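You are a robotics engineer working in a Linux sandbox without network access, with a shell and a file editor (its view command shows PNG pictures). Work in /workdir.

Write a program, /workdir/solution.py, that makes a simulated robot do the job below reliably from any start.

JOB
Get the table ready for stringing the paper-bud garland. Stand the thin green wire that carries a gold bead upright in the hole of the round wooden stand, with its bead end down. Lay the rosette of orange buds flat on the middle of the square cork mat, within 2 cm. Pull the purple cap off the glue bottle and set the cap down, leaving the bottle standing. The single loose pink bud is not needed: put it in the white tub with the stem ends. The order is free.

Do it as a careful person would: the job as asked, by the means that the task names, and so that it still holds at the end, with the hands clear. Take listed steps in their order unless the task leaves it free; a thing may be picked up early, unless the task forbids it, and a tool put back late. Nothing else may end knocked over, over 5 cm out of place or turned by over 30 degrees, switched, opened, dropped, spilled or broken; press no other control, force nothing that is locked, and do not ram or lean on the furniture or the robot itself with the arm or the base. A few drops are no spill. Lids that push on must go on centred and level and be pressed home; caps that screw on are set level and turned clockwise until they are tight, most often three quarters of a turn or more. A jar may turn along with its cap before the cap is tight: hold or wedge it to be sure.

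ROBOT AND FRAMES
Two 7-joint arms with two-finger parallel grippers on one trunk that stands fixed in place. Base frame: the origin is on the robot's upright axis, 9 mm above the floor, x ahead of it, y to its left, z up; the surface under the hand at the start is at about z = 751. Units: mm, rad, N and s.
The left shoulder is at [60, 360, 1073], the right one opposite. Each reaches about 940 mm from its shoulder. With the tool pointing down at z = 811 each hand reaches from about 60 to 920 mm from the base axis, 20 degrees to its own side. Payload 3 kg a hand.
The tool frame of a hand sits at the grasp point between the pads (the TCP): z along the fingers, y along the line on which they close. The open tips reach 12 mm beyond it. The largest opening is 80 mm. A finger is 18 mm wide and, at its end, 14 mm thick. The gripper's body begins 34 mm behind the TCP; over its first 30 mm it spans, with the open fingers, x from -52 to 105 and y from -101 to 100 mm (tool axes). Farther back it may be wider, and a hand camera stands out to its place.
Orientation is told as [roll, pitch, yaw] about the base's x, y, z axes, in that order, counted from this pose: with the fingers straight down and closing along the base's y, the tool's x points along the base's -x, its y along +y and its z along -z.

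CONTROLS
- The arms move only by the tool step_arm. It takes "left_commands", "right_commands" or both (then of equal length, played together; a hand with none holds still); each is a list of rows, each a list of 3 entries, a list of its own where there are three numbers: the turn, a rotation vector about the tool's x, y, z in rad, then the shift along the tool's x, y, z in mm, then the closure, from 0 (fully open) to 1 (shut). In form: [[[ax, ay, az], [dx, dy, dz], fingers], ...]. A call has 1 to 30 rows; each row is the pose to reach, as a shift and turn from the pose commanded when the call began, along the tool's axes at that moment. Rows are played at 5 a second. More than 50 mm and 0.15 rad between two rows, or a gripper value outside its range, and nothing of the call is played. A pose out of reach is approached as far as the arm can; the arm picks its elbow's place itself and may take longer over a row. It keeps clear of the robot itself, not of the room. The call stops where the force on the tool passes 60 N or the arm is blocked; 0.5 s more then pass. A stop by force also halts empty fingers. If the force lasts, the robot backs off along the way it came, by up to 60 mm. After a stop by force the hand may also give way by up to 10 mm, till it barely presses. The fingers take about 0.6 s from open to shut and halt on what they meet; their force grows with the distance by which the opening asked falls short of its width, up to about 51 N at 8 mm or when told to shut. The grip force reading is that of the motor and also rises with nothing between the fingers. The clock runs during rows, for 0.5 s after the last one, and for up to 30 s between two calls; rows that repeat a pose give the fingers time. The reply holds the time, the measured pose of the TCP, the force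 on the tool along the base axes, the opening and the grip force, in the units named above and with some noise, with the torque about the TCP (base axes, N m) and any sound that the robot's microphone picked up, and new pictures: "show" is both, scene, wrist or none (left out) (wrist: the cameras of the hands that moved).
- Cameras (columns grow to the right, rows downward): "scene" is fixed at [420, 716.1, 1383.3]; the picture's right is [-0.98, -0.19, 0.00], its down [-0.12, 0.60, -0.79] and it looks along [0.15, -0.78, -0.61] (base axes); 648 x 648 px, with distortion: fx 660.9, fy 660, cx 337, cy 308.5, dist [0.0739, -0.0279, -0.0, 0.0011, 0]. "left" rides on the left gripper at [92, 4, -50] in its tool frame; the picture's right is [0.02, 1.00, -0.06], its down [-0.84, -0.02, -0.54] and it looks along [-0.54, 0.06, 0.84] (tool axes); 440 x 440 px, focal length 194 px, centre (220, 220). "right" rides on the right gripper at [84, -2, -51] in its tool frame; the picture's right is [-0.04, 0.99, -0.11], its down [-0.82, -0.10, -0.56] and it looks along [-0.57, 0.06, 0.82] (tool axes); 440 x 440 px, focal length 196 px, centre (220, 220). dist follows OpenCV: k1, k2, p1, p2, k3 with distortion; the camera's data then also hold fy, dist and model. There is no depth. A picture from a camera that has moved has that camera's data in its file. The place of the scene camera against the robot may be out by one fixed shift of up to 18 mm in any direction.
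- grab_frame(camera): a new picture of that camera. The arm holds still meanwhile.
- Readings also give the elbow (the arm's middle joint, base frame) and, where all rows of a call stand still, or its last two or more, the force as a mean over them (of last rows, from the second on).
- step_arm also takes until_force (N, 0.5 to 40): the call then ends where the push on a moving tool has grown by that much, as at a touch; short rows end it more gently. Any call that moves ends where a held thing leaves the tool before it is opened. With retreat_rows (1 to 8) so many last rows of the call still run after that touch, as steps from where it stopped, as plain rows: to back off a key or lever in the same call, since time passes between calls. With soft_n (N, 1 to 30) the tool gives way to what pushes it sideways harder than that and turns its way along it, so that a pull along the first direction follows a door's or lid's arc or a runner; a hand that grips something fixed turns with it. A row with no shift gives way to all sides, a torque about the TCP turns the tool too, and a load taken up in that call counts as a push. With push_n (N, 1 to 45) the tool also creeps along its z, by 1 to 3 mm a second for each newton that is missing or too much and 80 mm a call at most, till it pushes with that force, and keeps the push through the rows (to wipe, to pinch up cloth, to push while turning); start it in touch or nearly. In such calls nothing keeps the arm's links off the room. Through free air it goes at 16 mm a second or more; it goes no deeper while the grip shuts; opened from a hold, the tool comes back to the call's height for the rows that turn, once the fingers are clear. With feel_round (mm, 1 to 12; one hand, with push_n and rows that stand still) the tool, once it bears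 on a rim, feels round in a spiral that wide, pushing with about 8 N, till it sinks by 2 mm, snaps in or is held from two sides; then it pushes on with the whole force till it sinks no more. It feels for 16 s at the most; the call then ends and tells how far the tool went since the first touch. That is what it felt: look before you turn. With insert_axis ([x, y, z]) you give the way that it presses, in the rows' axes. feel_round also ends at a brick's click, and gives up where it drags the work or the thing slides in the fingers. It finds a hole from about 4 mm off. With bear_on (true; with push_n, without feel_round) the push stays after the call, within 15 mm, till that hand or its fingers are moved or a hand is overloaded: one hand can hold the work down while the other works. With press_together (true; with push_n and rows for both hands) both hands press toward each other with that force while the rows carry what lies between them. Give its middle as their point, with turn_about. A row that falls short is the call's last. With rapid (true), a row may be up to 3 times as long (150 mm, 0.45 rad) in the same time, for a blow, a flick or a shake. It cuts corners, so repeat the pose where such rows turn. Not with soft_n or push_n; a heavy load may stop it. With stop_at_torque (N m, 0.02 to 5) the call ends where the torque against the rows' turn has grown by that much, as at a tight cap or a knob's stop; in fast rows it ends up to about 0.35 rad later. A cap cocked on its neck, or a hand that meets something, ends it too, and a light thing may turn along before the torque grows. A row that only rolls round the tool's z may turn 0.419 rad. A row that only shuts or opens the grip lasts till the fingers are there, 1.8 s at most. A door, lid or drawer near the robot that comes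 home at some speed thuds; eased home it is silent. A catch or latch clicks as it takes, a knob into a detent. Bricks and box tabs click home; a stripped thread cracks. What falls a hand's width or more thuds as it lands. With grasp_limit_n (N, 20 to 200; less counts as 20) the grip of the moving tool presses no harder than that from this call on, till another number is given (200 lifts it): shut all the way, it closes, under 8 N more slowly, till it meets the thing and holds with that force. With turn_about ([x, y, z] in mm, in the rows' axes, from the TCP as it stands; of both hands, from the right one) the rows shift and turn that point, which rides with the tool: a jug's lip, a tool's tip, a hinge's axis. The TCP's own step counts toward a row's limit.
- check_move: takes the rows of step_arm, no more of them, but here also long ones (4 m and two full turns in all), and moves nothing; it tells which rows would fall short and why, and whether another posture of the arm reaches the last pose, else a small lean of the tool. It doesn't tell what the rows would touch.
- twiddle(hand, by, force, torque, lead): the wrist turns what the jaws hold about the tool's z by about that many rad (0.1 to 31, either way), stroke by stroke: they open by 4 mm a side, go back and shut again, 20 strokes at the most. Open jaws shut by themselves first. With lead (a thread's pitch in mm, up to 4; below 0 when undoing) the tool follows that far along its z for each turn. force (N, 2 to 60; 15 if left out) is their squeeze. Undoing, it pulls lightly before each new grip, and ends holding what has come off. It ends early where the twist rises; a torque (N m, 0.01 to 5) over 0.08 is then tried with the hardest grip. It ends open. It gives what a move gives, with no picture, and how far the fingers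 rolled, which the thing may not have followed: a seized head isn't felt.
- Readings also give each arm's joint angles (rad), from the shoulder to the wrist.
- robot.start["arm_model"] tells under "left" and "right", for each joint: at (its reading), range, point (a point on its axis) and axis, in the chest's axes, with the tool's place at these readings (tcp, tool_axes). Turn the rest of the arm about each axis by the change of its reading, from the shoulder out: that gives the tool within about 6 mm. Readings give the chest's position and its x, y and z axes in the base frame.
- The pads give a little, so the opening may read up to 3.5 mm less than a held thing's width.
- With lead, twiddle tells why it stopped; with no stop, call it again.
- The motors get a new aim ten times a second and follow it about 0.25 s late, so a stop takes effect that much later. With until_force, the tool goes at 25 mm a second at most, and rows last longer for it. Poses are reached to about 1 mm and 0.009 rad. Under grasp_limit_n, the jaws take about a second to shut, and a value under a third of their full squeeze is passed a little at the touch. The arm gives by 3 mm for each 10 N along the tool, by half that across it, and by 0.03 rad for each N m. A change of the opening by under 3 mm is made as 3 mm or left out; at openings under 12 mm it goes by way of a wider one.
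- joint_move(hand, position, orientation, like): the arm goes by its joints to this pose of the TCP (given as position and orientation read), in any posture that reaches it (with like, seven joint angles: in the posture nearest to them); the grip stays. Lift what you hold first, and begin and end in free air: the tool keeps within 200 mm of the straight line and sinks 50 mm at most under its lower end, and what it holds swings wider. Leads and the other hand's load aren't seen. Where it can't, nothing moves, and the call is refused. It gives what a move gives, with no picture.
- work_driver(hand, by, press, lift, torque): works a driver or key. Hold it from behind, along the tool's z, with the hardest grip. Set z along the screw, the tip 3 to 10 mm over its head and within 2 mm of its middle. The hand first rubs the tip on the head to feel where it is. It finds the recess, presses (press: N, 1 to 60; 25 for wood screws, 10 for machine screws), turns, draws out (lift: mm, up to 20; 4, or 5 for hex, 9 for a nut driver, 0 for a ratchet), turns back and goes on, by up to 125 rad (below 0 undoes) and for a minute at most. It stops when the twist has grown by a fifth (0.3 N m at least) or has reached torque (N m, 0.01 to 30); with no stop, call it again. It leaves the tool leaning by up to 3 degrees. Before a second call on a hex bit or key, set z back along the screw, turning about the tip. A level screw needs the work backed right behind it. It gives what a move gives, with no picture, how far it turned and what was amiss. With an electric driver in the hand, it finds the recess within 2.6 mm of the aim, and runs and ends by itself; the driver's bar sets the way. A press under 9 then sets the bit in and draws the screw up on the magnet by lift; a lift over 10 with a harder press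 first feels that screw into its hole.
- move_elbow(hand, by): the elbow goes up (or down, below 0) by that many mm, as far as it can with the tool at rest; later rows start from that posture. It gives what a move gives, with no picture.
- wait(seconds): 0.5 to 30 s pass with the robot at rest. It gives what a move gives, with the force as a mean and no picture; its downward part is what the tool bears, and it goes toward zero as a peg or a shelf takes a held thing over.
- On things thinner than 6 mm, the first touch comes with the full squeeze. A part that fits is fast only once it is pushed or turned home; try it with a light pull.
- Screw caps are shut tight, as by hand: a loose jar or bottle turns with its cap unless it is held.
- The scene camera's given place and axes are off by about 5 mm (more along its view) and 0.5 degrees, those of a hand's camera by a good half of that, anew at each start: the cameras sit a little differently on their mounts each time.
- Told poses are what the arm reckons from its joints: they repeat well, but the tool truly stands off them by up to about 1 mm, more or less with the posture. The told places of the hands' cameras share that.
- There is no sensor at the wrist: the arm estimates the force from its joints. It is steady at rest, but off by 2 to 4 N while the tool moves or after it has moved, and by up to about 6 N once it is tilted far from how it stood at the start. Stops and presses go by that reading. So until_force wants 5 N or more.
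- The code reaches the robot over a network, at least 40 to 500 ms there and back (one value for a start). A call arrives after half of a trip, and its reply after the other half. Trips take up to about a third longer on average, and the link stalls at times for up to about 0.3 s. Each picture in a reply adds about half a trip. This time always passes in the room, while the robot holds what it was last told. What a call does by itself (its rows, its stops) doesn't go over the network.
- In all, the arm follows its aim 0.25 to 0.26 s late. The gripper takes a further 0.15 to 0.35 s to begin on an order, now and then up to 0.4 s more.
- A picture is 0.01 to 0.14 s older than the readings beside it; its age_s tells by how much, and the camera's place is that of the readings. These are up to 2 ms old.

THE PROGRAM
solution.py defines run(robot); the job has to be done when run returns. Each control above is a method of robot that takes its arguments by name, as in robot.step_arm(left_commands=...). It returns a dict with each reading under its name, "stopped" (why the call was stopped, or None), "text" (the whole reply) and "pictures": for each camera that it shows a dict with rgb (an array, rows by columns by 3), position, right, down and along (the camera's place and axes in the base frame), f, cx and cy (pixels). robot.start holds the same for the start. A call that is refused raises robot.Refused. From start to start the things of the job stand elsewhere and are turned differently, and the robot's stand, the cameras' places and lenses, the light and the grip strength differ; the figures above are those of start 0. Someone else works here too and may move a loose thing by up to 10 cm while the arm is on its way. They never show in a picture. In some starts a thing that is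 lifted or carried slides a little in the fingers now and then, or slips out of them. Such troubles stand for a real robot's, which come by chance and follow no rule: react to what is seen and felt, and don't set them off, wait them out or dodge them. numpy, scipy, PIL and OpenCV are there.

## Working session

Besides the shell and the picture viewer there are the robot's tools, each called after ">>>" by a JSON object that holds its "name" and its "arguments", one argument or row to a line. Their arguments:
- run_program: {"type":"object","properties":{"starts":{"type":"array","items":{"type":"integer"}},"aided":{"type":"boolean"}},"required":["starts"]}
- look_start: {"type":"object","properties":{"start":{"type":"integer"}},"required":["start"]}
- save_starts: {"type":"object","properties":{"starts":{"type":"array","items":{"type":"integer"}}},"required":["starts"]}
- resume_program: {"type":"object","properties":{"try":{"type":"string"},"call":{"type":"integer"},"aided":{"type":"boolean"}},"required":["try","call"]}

Start 0 reads:
t: 0.0
left_position: [513.8, 253.3, 1113.2]
left_orientation: [0.0, 0.0, 0.0]
left_contact_force: [0.0, 0.0, 0.0]
left_moment: [0.0, 0.0, 0.0]
left_finger_gap: 79.9
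left_grasp_force: 0.1
left_joint angles: [0.131, -0.276, 0.093, 2.26, 0.028, 1.157, 0.208]
left_elbow: [51.9, 353.0, 1399.0]
right_position: [619.2, -255.8, 1078.5]
right_orientation: [0.0, 0.0, 0.0]
right_contact_force: [0.0, 0.0, 0.0]
right_moment: [0.0, 0.0, 0.0]
right_finger_gap: 79.9
right_grasp_force: 0.1
right_joint angles: [0.098, 0.058, 0.087, 1.979, -0.005, 1.107, 0.188]
right_elbow: [159.1, -342.9, 1384.1]
chest position: [0.1, 0.0, 1073.1]
chest axes: [[1.0, 0.0, 0.0], [0.0, 1.0, 0.0], [0.0, 0.0, 1.0]]
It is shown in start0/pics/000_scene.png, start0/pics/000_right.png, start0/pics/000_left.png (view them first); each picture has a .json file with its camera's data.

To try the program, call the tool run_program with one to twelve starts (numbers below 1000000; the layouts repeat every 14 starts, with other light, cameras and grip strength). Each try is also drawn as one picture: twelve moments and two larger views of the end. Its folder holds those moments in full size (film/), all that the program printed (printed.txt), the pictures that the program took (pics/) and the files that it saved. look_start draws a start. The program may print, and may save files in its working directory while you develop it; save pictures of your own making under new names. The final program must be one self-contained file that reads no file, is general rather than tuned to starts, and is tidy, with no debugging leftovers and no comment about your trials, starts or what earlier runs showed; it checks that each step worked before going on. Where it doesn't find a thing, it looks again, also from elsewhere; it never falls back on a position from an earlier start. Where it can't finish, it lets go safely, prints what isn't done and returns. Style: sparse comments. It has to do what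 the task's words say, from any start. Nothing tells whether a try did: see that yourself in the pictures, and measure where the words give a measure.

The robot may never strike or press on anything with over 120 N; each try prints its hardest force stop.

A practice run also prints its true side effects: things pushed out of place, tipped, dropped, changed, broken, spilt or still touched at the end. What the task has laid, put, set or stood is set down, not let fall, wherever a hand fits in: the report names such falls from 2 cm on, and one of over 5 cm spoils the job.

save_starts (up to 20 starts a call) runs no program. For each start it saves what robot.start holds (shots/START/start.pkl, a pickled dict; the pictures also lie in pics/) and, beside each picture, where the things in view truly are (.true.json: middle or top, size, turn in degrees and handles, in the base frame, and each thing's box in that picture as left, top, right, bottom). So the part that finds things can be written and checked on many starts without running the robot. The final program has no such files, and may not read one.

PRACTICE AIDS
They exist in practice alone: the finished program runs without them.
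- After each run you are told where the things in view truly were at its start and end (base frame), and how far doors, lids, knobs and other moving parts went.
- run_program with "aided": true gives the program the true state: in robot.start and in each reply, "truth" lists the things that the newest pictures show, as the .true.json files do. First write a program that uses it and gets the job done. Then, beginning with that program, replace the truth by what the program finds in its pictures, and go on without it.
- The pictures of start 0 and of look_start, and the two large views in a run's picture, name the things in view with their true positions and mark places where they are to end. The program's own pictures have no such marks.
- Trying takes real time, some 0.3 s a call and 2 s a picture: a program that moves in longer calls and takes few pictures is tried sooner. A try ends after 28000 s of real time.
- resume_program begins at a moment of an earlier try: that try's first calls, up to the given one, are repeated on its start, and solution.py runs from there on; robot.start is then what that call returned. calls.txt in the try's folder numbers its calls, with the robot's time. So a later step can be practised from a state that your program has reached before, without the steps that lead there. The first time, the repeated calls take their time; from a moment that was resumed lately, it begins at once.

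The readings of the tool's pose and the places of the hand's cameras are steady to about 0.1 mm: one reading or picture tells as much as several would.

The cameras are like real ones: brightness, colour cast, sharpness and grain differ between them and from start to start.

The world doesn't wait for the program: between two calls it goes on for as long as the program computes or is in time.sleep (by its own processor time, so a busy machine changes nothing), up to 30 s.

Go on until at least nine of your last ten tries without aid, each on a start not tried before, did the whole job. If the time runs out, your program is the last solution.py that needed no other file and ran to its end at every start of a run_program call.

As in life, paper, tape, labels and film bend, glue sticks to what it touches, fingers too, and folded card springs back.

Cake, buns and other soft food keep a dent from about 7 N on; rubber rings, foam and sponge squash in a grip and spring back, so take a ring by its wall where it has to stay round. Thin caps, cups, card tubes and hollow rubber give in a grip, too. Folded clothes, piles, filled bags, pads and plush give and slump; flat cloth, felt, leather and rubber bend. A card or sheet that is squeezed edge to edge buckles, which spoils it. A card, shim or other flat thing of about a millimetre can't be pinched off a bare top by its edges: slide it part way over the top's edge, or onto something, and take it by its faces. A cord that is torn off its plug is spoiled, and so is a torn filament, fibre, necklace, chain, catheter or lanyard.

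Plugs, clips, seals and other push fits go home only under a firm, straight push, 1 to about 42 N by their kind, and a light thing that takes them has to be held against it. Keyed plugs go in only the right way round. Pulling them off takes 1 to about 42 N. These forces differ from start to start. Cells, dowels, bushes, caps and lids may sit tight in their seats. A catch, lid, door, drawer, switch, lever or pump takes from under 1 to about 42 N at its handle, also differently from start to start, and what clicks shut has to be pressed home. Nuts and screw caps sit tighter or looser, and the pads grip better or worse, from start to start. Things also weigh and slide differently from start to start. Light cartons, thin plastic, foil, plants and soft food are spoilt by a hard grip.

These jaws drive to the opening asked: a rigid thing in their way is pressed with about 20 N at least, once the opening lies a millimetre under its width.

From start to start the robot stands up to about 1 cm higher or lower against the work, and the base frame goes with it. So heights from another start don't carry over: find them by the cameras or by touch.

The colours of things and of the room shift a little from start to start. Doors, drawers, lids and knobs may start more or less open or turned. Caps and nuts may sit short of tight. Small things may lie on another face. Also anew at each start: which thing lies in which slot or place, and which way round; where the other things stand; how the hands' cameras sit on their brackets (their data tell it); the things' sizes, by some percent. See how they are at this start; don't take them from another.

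```bash
cd /workdir; ls -laR . | head -50; cat start0/pics/*.json; nproc; free -g; python3 -c "import cv2, numpy, scipy, sys; print(cv2.__version__, numpy.__version__, scipy.__version__, sys.version)"
```

```text
.:
total 16
drwxr-xr-x  4 agent agent 4096 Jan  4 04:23 .
drwxr-xr-x 22 root  root  4096 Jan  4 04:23 ..
drwxr-xr-x  2 agent agent 4096 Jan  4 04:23 pics
drwxr-xr-x  3 agent agent 4096 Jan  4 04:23 start0

./pics:
total 8
drwxr-xr-x 2 agent agent 4096 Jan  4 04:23 .
drwxr-xr-x 4 agent agent 4096 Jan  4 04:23 ..

./start0:
total 12
drwxr-xr-x 3 agent agent 4096 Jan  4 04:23 .
drwxr-xr-x 4 agent agent 4096 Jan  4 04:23 ..
drwxr-xr-x 2 agent agent 4096 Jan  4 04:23 pics

./start0/pics:
total 1256
drwxr-xr-x 2 agent agent   4096 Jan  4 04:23 .
drwxr-xr-x 3 agent agent   4096 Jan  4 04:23 ..
-rw-r--r-- 1 agent agent    196 Jan  1  1970 000_left.json
-rw-r--r-- 1 agent agent 300009 Jan  1  1970 000_left.png
-rw-r--r-- 1 agent agent    197 Jan  1  1970 000_right.json
-rw-r--r-- 1 agent agent 299105 Jan  1  1970 000_right.png
-rw-r--r-- 1 agent agent    273 Jan  1  1970 000_scene.json
-rw-r--r-- 1 agent agent 656736 Jan  1  1970 000_scene.png
{"position": [421.1, 257.8, 1163.4], "right": [-0.0173, 0.998, 0.0618], "down": [0.8425, -0.0188, 0.5383], "along": [0.5383, 0.0615, -0.8405], "f": 194.3, "cx": 220.0, "cy": 220.0, "age_s": 0.035}{"position": [535.1, -257.5, 1129.0], "right": [0.0445, 0.9932, 0.1075], "down": [0.8227, -0.0975, 0.5601], "along": [0.5668, 0.0635, -0.8214], "f": 196.5, "cx": 220.0, "cy": 220.0, "age_s": 0.037}{"position": [420.0, 716.1, 1383.3], "right": [-0.9814, -0.1918, 0.0], "down": [-0.1173, 0.6004, -0.7911], "along": [0.1517, -0.7764, -0.6117], "f": 660.9, "cx": 337.0, "cy": 308.5, "fy": 660.0, "dist": [0.0739, -0.0279, -0.0, 0.0011, 0], "model":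 "radial", "age_s": 0.068}2
               total        used        free      shared  buff/cache   available
Mem:               3           0           3           0           0           3
Swap:              0           0           0
4.12.0 2.3.5 1.16.1 3.13.15 (main, Aug  5 2026, 12:25:43) [GCC 15.3.0]
```

View /workdir/start0/pics/000_scene.png

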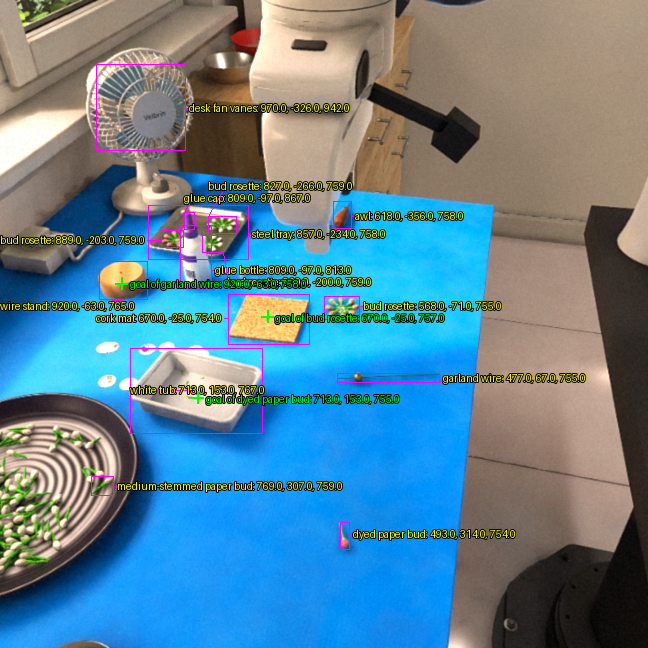

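View /workdir/start0/pics/000_right.png

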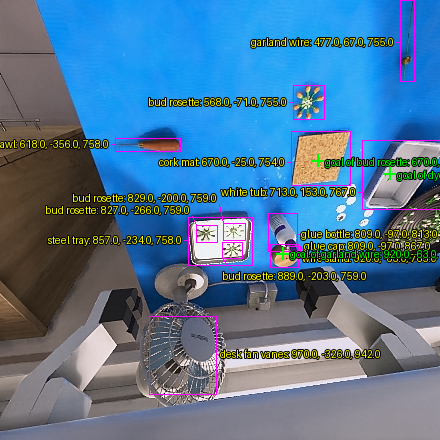

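View /workdir/start0/pics/000_left.png

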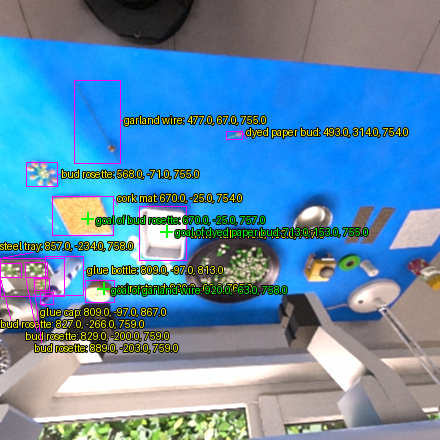

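>>> {"name": "save_starts", "arguments": {
  "starts": [0,1,2,3,4,5,6,7,8,9,10,11,12,13,14,15,16,17,18,19]
}}

```text
shots/0: start.pkl, pics/000_scene.true.json, pics/000_right.true.json, pics/000_left.true.json
shots/1: start.pkl, pics/000_scene.true.json, pics/000_right.true.json, pics/000_left.true.json
shots/2: start.pkl, pics/000_scene.true.json, pics/000_right.true.json, pics/000_left.true.json
shots/3: start.pkl, pics/000_scene.true.json, pics/000_right.true.json, pics/000_left.true.json
shots/4: start.pkl, pics/000_scene.true.json, pics/000_right.true.json, pics/000_left.true.json
shots/5: start.pkl, pics/000_scene.true.json, pics/000_right.true.json, pics/000_left.true.json
shots/6: start.pkl, pics/000_scene.true.json, pics/000_right.true.json, pics/000_left.true.json
shots/7: start.pkl, pics/000_scene.true.json, pics/000_right.true.json, pics/000_left.true.json
shots/8: start.pkl, pics/000_scene.true.json, pics/000_right.true.json, pics/000_left.true.json
shots/9: start.pkl, pics/000_scene.true.json, pics/000_right.true.json, pics/000_left.true.json
shots/10: start.pkl, pics/000_scene.true.json, pics/000_right.true.json, pics/000_left.true.json
shots/11: start.pkl, pics/000_scene.true.json, pics/000_right.true.json, pics/000_left.true.json
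shots/12: start.pkl, pics/000_scene.true.json, pics/000_right.true.json, pics/000_left.true.json
shots/13: start.pkl, pics/000_scene.true.json, pics/000_right.true.json, pics/000_left.true.json
shots/14: start.pkl, pics/000_scene.true.json, pics/000_right.true.json, pics/000_left.true.json
shots/15: start.pkl, pics/000_scene.true.json, pics/000_right.true.json, pics/000_left.true.json
shots/16: start.pkl, pics/000_scene.true.json, pics/000_right.true.json, pics/000_left.true.json
shots/17: start.pkl, pics/000_scene.true.json, pics/000_right.true.json, pics/000_left.true.json
shots/18: start.pkl, pics/000_scene.true.json, pics/000_right.true.json, pics/000_left.true.json
shots/19: start.pkl, pics/000_scene.true.json, pics/000_right.true.json, pics/000_left.true.json
```

```bash
cd /workdir; ls -R shots/0; for c in scene right left; do echo $c; cat shots/0/pics/000_$c.true.json; echo; done; python3 -c "
import pickle
s=pickle.load(open('shots/0/start.pkl','rb'))
for k,v in s.items():
    if k=='pictures':
        for c,p in v.items(): print(c,{a:(b if a!='rgb' else b.shape) for a,b in p.items()})
    else: print(k,':',v)
"
```

```text
shots/0:
pics
start.pkl

shots/0/pics:
000_left.json
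000_left.png
000_left.true.json
000_right.json
000_right.png
000_right.true.json
000_scene.json
000_scene.png
000_scene.true.json
scene
{"time_s": 0.0, "things": [{"name": "garland wire", "centre": [477.0, 67.0, 755.0], "size": [12.0, 12.0, 140.0], "yaw": -72.0, "tilt": 93, "foot_top_z": [746.0, 765.0], "box": [337, 373, 439, 382]}, {"name": "wire stand", "centre": [920.0, -63.0, 765.0], "size": [70.0, 70.0, 28.0], "yaw": 115.0, "tilt": 0, "foot_top_z": [751.0, 779.0], "box": [99, 261, 147, 299]}, {"name": "bud rosette", "centre": [568.0, -71.0, 755.0], "size": [53.0, 53.0, 8.0], "yaw": -78.0, "tilt": 0, "foot_top_z": [751.0, 759.0], "box": [324, 296, 359, 319]}, {"name": "cork mat", "top": [670.0, -25.0, 757.0], "size": [90.0, 90.0], "yaw": -91.0}, {"name": "glue bottle", "centre": [809.0, -97.0, 813.0], "size": [39.0, 39.0, 124.0], "yaw": 62.0, "tilt": 0, "foot_top_z": [751.0, 875.0], "box": [180, 225, 211, 288]}, {"name": "dyed paper bud", "centre": [493.0, 314.0, 754.0], "size": [33.0, 7.0, 7.0], "yaw": -68.0, "tilt": 7, "foot_top_z": [748.0, 759.0], "box": [340, 522, 349, 549]}, {"name": "white tub", "centre": [713.0, 153.0, 767.0], "size": [102.0, 145.0, 32.0], "yaw": -98.0, "tilt": 0, "foot_top_z": [751.0, 783.0], "box": [130, 348, 262, 433]}, {"name": "awl", "centre": [618.0, -356.0, 758.0], "size": [120.0, 22.0, 22.0], "yaw": -92.0, "tilt": 7, "foot_top_z": [740.0, 776.0], "box": [333, 201, 351, 228]}, {"name": "glue cap", "centre": [809.0, -97.0, 867.0], "size": [13.0, 11.0, 24.0], "yaw": 62.0, "tilt": 0, "foot_top_z": [855.0, 879.0], "box": [184, 212, 194, 229]}, {"name": "bud rosette", "centre": [827.0, -266.0, 759.0], "size": [53.0, 53.0, 8.0], "yaw": -75.0, "tilt": 0, "foot_top_z": [755.0, 763.0], "box": [208, 216, 236, 233]}, {"name": "desk fan vanes", "centre":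 [970.0, -326.0, 942.0], "moves": "turns", "axis": [0.76, -0.65, 0.0], "pivot": [991.0, -343.0, 942.0], "now": 0.0, "shut_open": [0.0, 180.0], "box": [96, 64, 185, 150]}, {"name": "bud rosette", "centre": [829.0, -200.0, 759.0], "size": [53.0, 53.0, 8.0], "yaw": -92.0, "tilt": 0, "foot_top_z": [755.0, 763.0], "box": [202, 235, 223, 252]}, {"name": "cork mat", "centre": [670.0, -25.0, 754.0], "size": [100.0, 100.0, 6.0], "yaw": -88.0, "tilt": 0, "foot_top_z": [751.0, 757.0], "box": [228, 294, 309, 344]}, {"name": "steel tray", "centre": [857.0, -234.0, 758.0], "size": [150.0, 140.0, 14.0], "yaw": -92.0, "tilt": 0, "foot_top_z": [751.0, 765.0], "box": [148, 205, 248, 259]}, {"name": "bud rosette", "centre": [889.0, -203.0, 759.0], "size": [53.0, 53.0, 8.0], "yaw": -58.0, "tilt": 0, "foot_top_z": [755.0, 763.0], "box": [161, 230, 183, 247]}, {"name": "medium-stemmed paper bud", "centre": [769.0, 307.0, 759.0], "size": [29.0, 7.0, 7.0], "yaw": 57.0, "tilt": 168, "foot_top_z": [753.0, 764.0], "box": [91, 476, 113, 495]}]}
right
{"time_s": 0.0, "things": [{"name": "garland wire", "centre": [477.0, 67.0, 755.0], "size": [12.0, 12.0, 140.0], "yaw": -72.0, "tilt": 93, "foot_top_z": [746.0, 765.0], "box": [400, 0, 414, 81]}, {"name": "wire stand", "centre": [920.0, -63.0, 765.0], "size": [70.0, 70.0, 28.0], "yaw": 115.0, "tilt": 0, "foot_top_z": [751.0, 779.0], "box": [270, 244, 298, 267]}, {"name": "bud rosette", "centre": [568.0, -71.0, 755.0], "size": [53.0, 53.0, 8.0], "yaw": -78.0, "tilt": 0, "foot_top_z": [751.0, 759.0], "box": [293, 85, 324, 119]}, {"name": "cork mat", "top": [670.0, -25.0, 757.0], "size": [90.0, 90.0], "yaw": -91.0}, {"name": "glue bottle", "centre": [809.0, -97.0, 813.0], "size": [39.0, 39.0, 124.0], "yaw": 62.0, "tilt": 0, "foot_top_z": [751.0, 875.0], "box":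 [268, 213, 297, 251]}, {"name": "dyed paper bud", "centre": [493.0, 314.0, 754.0], "size": [33.0, 7.0, 7.0], "yaw": -68.0, "tilt": 7, "foot_top_z": [748.0, 759.0]}, {"name": "white tub", "centre": [713.0, 153.0, 767.0], "size": [102.0, 145.0, 32.0], "yaw": -98.0, "tilt": 0, "foot_top_z": [751.0, 783.0], "box": [362, 140, 440, 209]}, {"name": "awl", "centre": [618.0, -356.0, 758.0], "size": [120.0, 22.0, 22.0], "yaw": -92.0, "tilt": 7, "foot_top_z": [740.0, 776.0], "box": [115, 138, 180, 151]}, {"name": "glue cap", "centre": [809.0, -97.0, 867.0], "size": [13.0, 11.0, 24.0], "yaw": 62.0, "tilt": 0, "foot_top_z": [855.0, 879.0], "box": [289, 246, 300, 258]}, {"name": "bud rosette", "centre": [827.0, -266.0, 759.0], "size": [53.0, 53.0, 8.0], "yaw": -75.0, "tilt": 0, "foot_top_z": [755.0, 763.0], "box": [196, 225, 217, 242]}, {"name": "desk fan vanes", "centre": [970.0, -326.0, 942.0], "moves": "turns", "axis": [0.76, -0.65, 0.0], "pivot": [991.0, -343.0, 942.0], "now": 0.0, "shut_open": [0.0, 180.0], "box": [149, 316, 216, 394]}, {"name": "bud rosette", "centre": [829.0, -200.0, 759.0], "size": [53.0, 53.0, 8.0], "yaw": -92.0, "tilt": 0, "foot_top_z": [755.0, 763.0], "box": [223, 223, 245, 240]}, {"name": "cork mat", "centre": [670.0, -25.0, 754.0], "size": [100.0, 100.0, 6.0], "yaw": -88.0, "tilt": 0, "foot_top_z": [751.0, 757.0], "box": [291, 131, 350, 185]}, {"name": "steel tray", "centre": [857.0, -234.0, 758.0], "size": [150.0, 140.0, 14.0], "yaw": -92.0, "tilt": 0, "foot_top_z": [751.0, 765.0], "box": [188, 217, 252, 265]}, {"name": "bud rosette", "centre": [889.0, -203.0, 759.0], "size": [53.0, 53.0, 8.0], "yaw": -58.0, "tilt": 0, "foot_top_z": [755.0, 763.0], "box": [222, 242, 242, 258]}, {"name": "medium-stemmed paper bud", "centre": [769.0, 307.0, 759.0], "size":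 [29.0, 7.0, 7.0], "yaw": 57.0, "tilt": 168, "foot_top_z": [753.0, 764.0]}]}
left
{"time_s": 0.0, "things": [{"name": "garland wire", "centre": [477.0, 67.0, 755.0], "size": [12.0, 12.0, 140.0], "yaw": -72.0, "tilt": 93, "foot_top_z": [746.0, 765.0], "box": [74, 80, 120, 163]}, {"name": "wire stand", "centre": [920.0, -63.0, 765.0], "size": [70.0, 70.0, 28.0], "yaw": 115.0, "tilt": 0, "foot_top_z": [751.0, 779.0], "box": [85, 280, 114, 302]}, {"name": "bud rosette", "centre": [568.0, -71.0, 755.0], "size": [53.0, 53.0, 8.0], "yaw": -78.0, "tilt": 0, "foot_top_z": [751.0, 759.0], "box": [26, 162, 57, 186]}, {"name": "cork mat", "top": [670.0, -25.0, 757.0], "size": [90.0, 90.0], "yaw": -91.0}, {"name": "glue bottle", "centre": [809.0, -97.0, 813.0], "size": [39.0, 39.0, 124.0], "yaw": 62.0, "tilt": 0, "foot_top_z": [751.0, 875.0], "box": [45, 256, 83, 295]}, {"name": "dyed paper bud", "centre": [493.0, 314.0, 754.0], "size": [33.0, 7.0, 7.0], "yaw": -68.0, "tilt": 7, "foot_top_z": [748.0, 759.0], "box": [226, 131, 242, 139]}, {"name": "white tub", "centre": [713.0, 153.0, 767.0], "size": [102.0, 145.0, 32.0], "yaw": -98.0, "tilt": 0, "foot_top_z": [751.0, 783.0], "box": [139, 206, 186, 260]}, {"name": "awl", "centre": [618.0, -356.0, 758.0], "size": [120.0, 22.0, 22.0], "yaw": -92.0, "tilt": 7, "foot_top_z": [740.0, 776.0]}, {"name": "glue cap", "centre": [809.0, -97.0, 867.0], "size": [13.0, 11.0, 24.0], "yaw": 62.0, "tilt": 0, "foot_top_z": [855.0, 879.0], "box": [40, 292, 53, 304]}, {"name": "bud rosette", "centre": [827.0, -266.0, 759.0], "size": [53.0, 53.0, 8.0], "yaw": -75.0, "tilt": 0, "foot_top_z": [755.0, 763.0], "box": [0, 263, 21, 277]}, {"name": "desk fan vanes", "centre": [970.0, -326.0, 942.0], "moves": "turns", "axis": [0.76, -0.65, 0.0], "pivot": [991.0,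 -343.0, 942.0], "now": 0.0, "shut_open": [0.0, 180.0]}, {"name": "bud rosette", "centre": [829.0, -200.0, 759.0], "size": [53.0, 53.0, 8.0], "yaw": -92.0, "tilt": 0, "foot_top_z": [755.0, 763.0], "box": [25, 262, 47, 277]}, {"name": "cork mat", "centre": [670.0, -25.0, 754.0], "size": [100.0, 100.0, 6.0], "yaw": -88.0, "tilt": 0, "foot_top_z": [751.0, 757.0], "box": [52, 196, 113, 235]}, {"name": "steel tray", "centre": [857.0, -234.0, 758.0], "size": [150.0, 140.0, 14.0], "yaw": -92.0, "tilt": 0, "foot_top_z": [751.0, 765.0], "box": [0, 258, 64, 296]}, {"name": "bud rosette", "centre": [889.0, -203.0, 759.0], "size": [53.0, 53.0, 8.0], "yaw": -58.0, "tilt": 0, "foot_top_z": [755.0, 763.0], "box": [34, 278, 49, 290]}, {"name": "medium-stemmed paper bud", "centre": [769.0, 307.0, 759.0], "size": [29.0, 7.0, 7.0], "yaw": 57.0, "tilt": 168, "foot_top_z": [753.0, 764.0]}]}
stopped : None
text : t: 0.0
left_position: [513.8, 253.3, 1113.2]
left_orientation: [0.0, 0.0, 0.0]
left_contact_force: [0.0, 0.0, 0.0]
left_moment: [0.0, 0.0, 0.0]
left_finger_gap: 79.9
left_grasp_force: 0.1
left_joint angles: [0.131, -0.276, 0.093, 2.26, 0.028, 1.157, 0.208]
left_elbow: [51.9, 353.0, 1399.0]
right_position: [619.2, -255.8, 1078.5]
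right_orientation: [0.0, 0.0, 0.0]
right_contact_force: [0.0, 0.0, 0.0]
right_moment: [0.0, 0.0, 0.0]
right_finger_gap: 79.9
right_grasp_force: 0.1
right_joint angles: [0.098, 0.058, 0.087, 1.979, -0.005, 1.107, 0.188]
right_elbow: [159.1, -342.9, 1384.1]
chest position: [0.1, 0.0, 1073.1]
chest axes: [[1.0, 0.0, 0.0], [0.0, 1.0, 0.0], [0.0, 0.0, 1.0]]
t : 0.0
left_position : [513.8, 253.3, 1113.2]
left_orientation : [0.0, 0.0, 0.0]
left_contact_force : [0.0, 0.0, 0.0]
left_moment : [0.0, 0.0, 0.0]
left_finger_gap : 79.9
left_grasp_force : 0.1
left_joint angles : [0.131, -0.276, 0.093, 2.26, 0.028, 1.157, 0.208]
left_elbow : [51.9, 353.0, 1399.0]
right_position : [619.2, -255.8, 1078.5]
right_orientation : [0.0, 0.0, 0.0]
right_contact_force : [0.0, 0.0, 0.0]
right_moment : [0.0, 0.0, 0.0]
right_finger_gap : 79.9
right_grasp_force : 0.1
right_joint angles : [0.098, 0.058, 0.087, 1.979, -0.005, 1.107, 0.188]
right_elbow : [159.1, -342.9, 1384.1]
chest position : [0.1, 0.0, 1073.1]
chest axes : [[1.0, 0.0, 0.0], [0.0, 1.0, 0.0], [0.0, 0.0, 1.0]]
scene {'position': array([ 420. ,  716.1, 1383.3]), 'right': array([-0.9814, -0.1918,  0.    ]), 'down': array([-0.1173,  0.6004, -0.7911]), 'along': array([ 0.1517, -0.7764, -0.6117]), 'f': 660.9, 'cx': 337.0, 'cy': 308.5, 'fy': 660.0, 'dist': array([ 0.0739, -0.0279, -0.    ,  0.0011,  0.    ]), 'model': 'radial', 'age_s': 0.068, 'rgb': (648, 648, 3)}
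right {'position': array([ 535.1, -257.5, 1129. ]), 'right': array([0.0445, 0.9932, 0.1075]), 'down': array([ 0.8227, -0.0975,  0.5601]), 'along': array([ 0.5668,  0.0635, -0.8214]), 'f': 196.5, 'cx': 220.0, 'cy': 220.0, 'age_s': 0.037, 'rgb': (440, 440, 3)}
left {'position': array([ 421.1,  257.8, 1163.4]), 'right': array([-0.0173,  0.998 ,  0.0618]), 'down': array([ 0.8425, -0.0188,  0.5383]), 'along': array([ 0.5383,  0.0615, -0.8405]), 'f': 194.3, 'cx': 220.0, 'cy': 220.0, 'age_s': 0.035, 'rgb': (440, 440, 3)}
arm_model : {'left': {'at': [0.1309, -0.27646, 0.09215, 2.26072, 0.02723, 1.15663, 0.20839], 'range': [[-2.86234, 2.86234], [-1.72788, 1.72788], [-2.86234, 2.86234], [0.10472, 3.03687], [-2.86234, 2.86234], [-0.57596, 3.12414], [-3.64774, 2.07694]], 'point': [[60.0, 360.0, 0.0], [60.0, 360.0, 0.0], [-25.5, 371.3, 304.0], [51.8, 353.4, 326.4], [427.7, 271.6, 247.3], [427.7, 271.6, 247.3], [513.8, 253.4, 140.3]], 'axis': [[0.0, 0.0, -1.0], [0.1306, 0.9914, 0.0], [0.2707, -0.0356, -0.962], [0.2178, 0.9757, 0.0251], [-0.8955, 0.1895, 0.4027], [0.2071, 0.9783, 0.0002], [0.0002, -0.0002, 1.0]], 'slides': [False, False, False, False, False, False, False], 'tcp': [513.8, 253.4, 40.3], 'tool_axes': [[-1.0, 0.0003, 0.0002], [0.0003, 1.0, 0.0002], [-0.0002, 0.0002, -1.0]]}, 'right': {'at': [0.09809, 0.05742, 0.08762, 1.97833, -0.00576, 1.10584, 0.18815], 'range': [[-2.86234, 2.86234], [-1.72788, 1.72788], [-2.86234, 2.86234], [0.10472, 3.03687], [-2.86234, 2.86234], [-0.57596, 3.12414], [-3.64774, 2.07694]], 'point': [[60.0, -360.0, 0.0], [60.0, -360.0, 0.0], [78.1, -358.2, 315.5], [159.0, -343.0, 310.8], [532.6, -272.3, 212.4], [532.6, -272.3, 212.4], [619.1, -255.9, 105.4]], 'axis': [[0.0, 0.0, 1.0], [-0.0979, 0.9952, 0.0], [0.0572, 0.0056, 0.9983], [-0.1845, 0.9828, 0.005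], [0.8781, 0.1672, -0.4482], [-0.187, 0.9824, 0.0], [0.0002, 0.0, -1.0]], 'slides': [False, False, False, False, False, False, False], 'tcp': [619.1, -255.9, 5.4], 'tool_axes': [[-1.0, 0.0, -0.0002], [0.0, 1.0, 0.0], [0.0002, 0.0, -1.0]]}}
```

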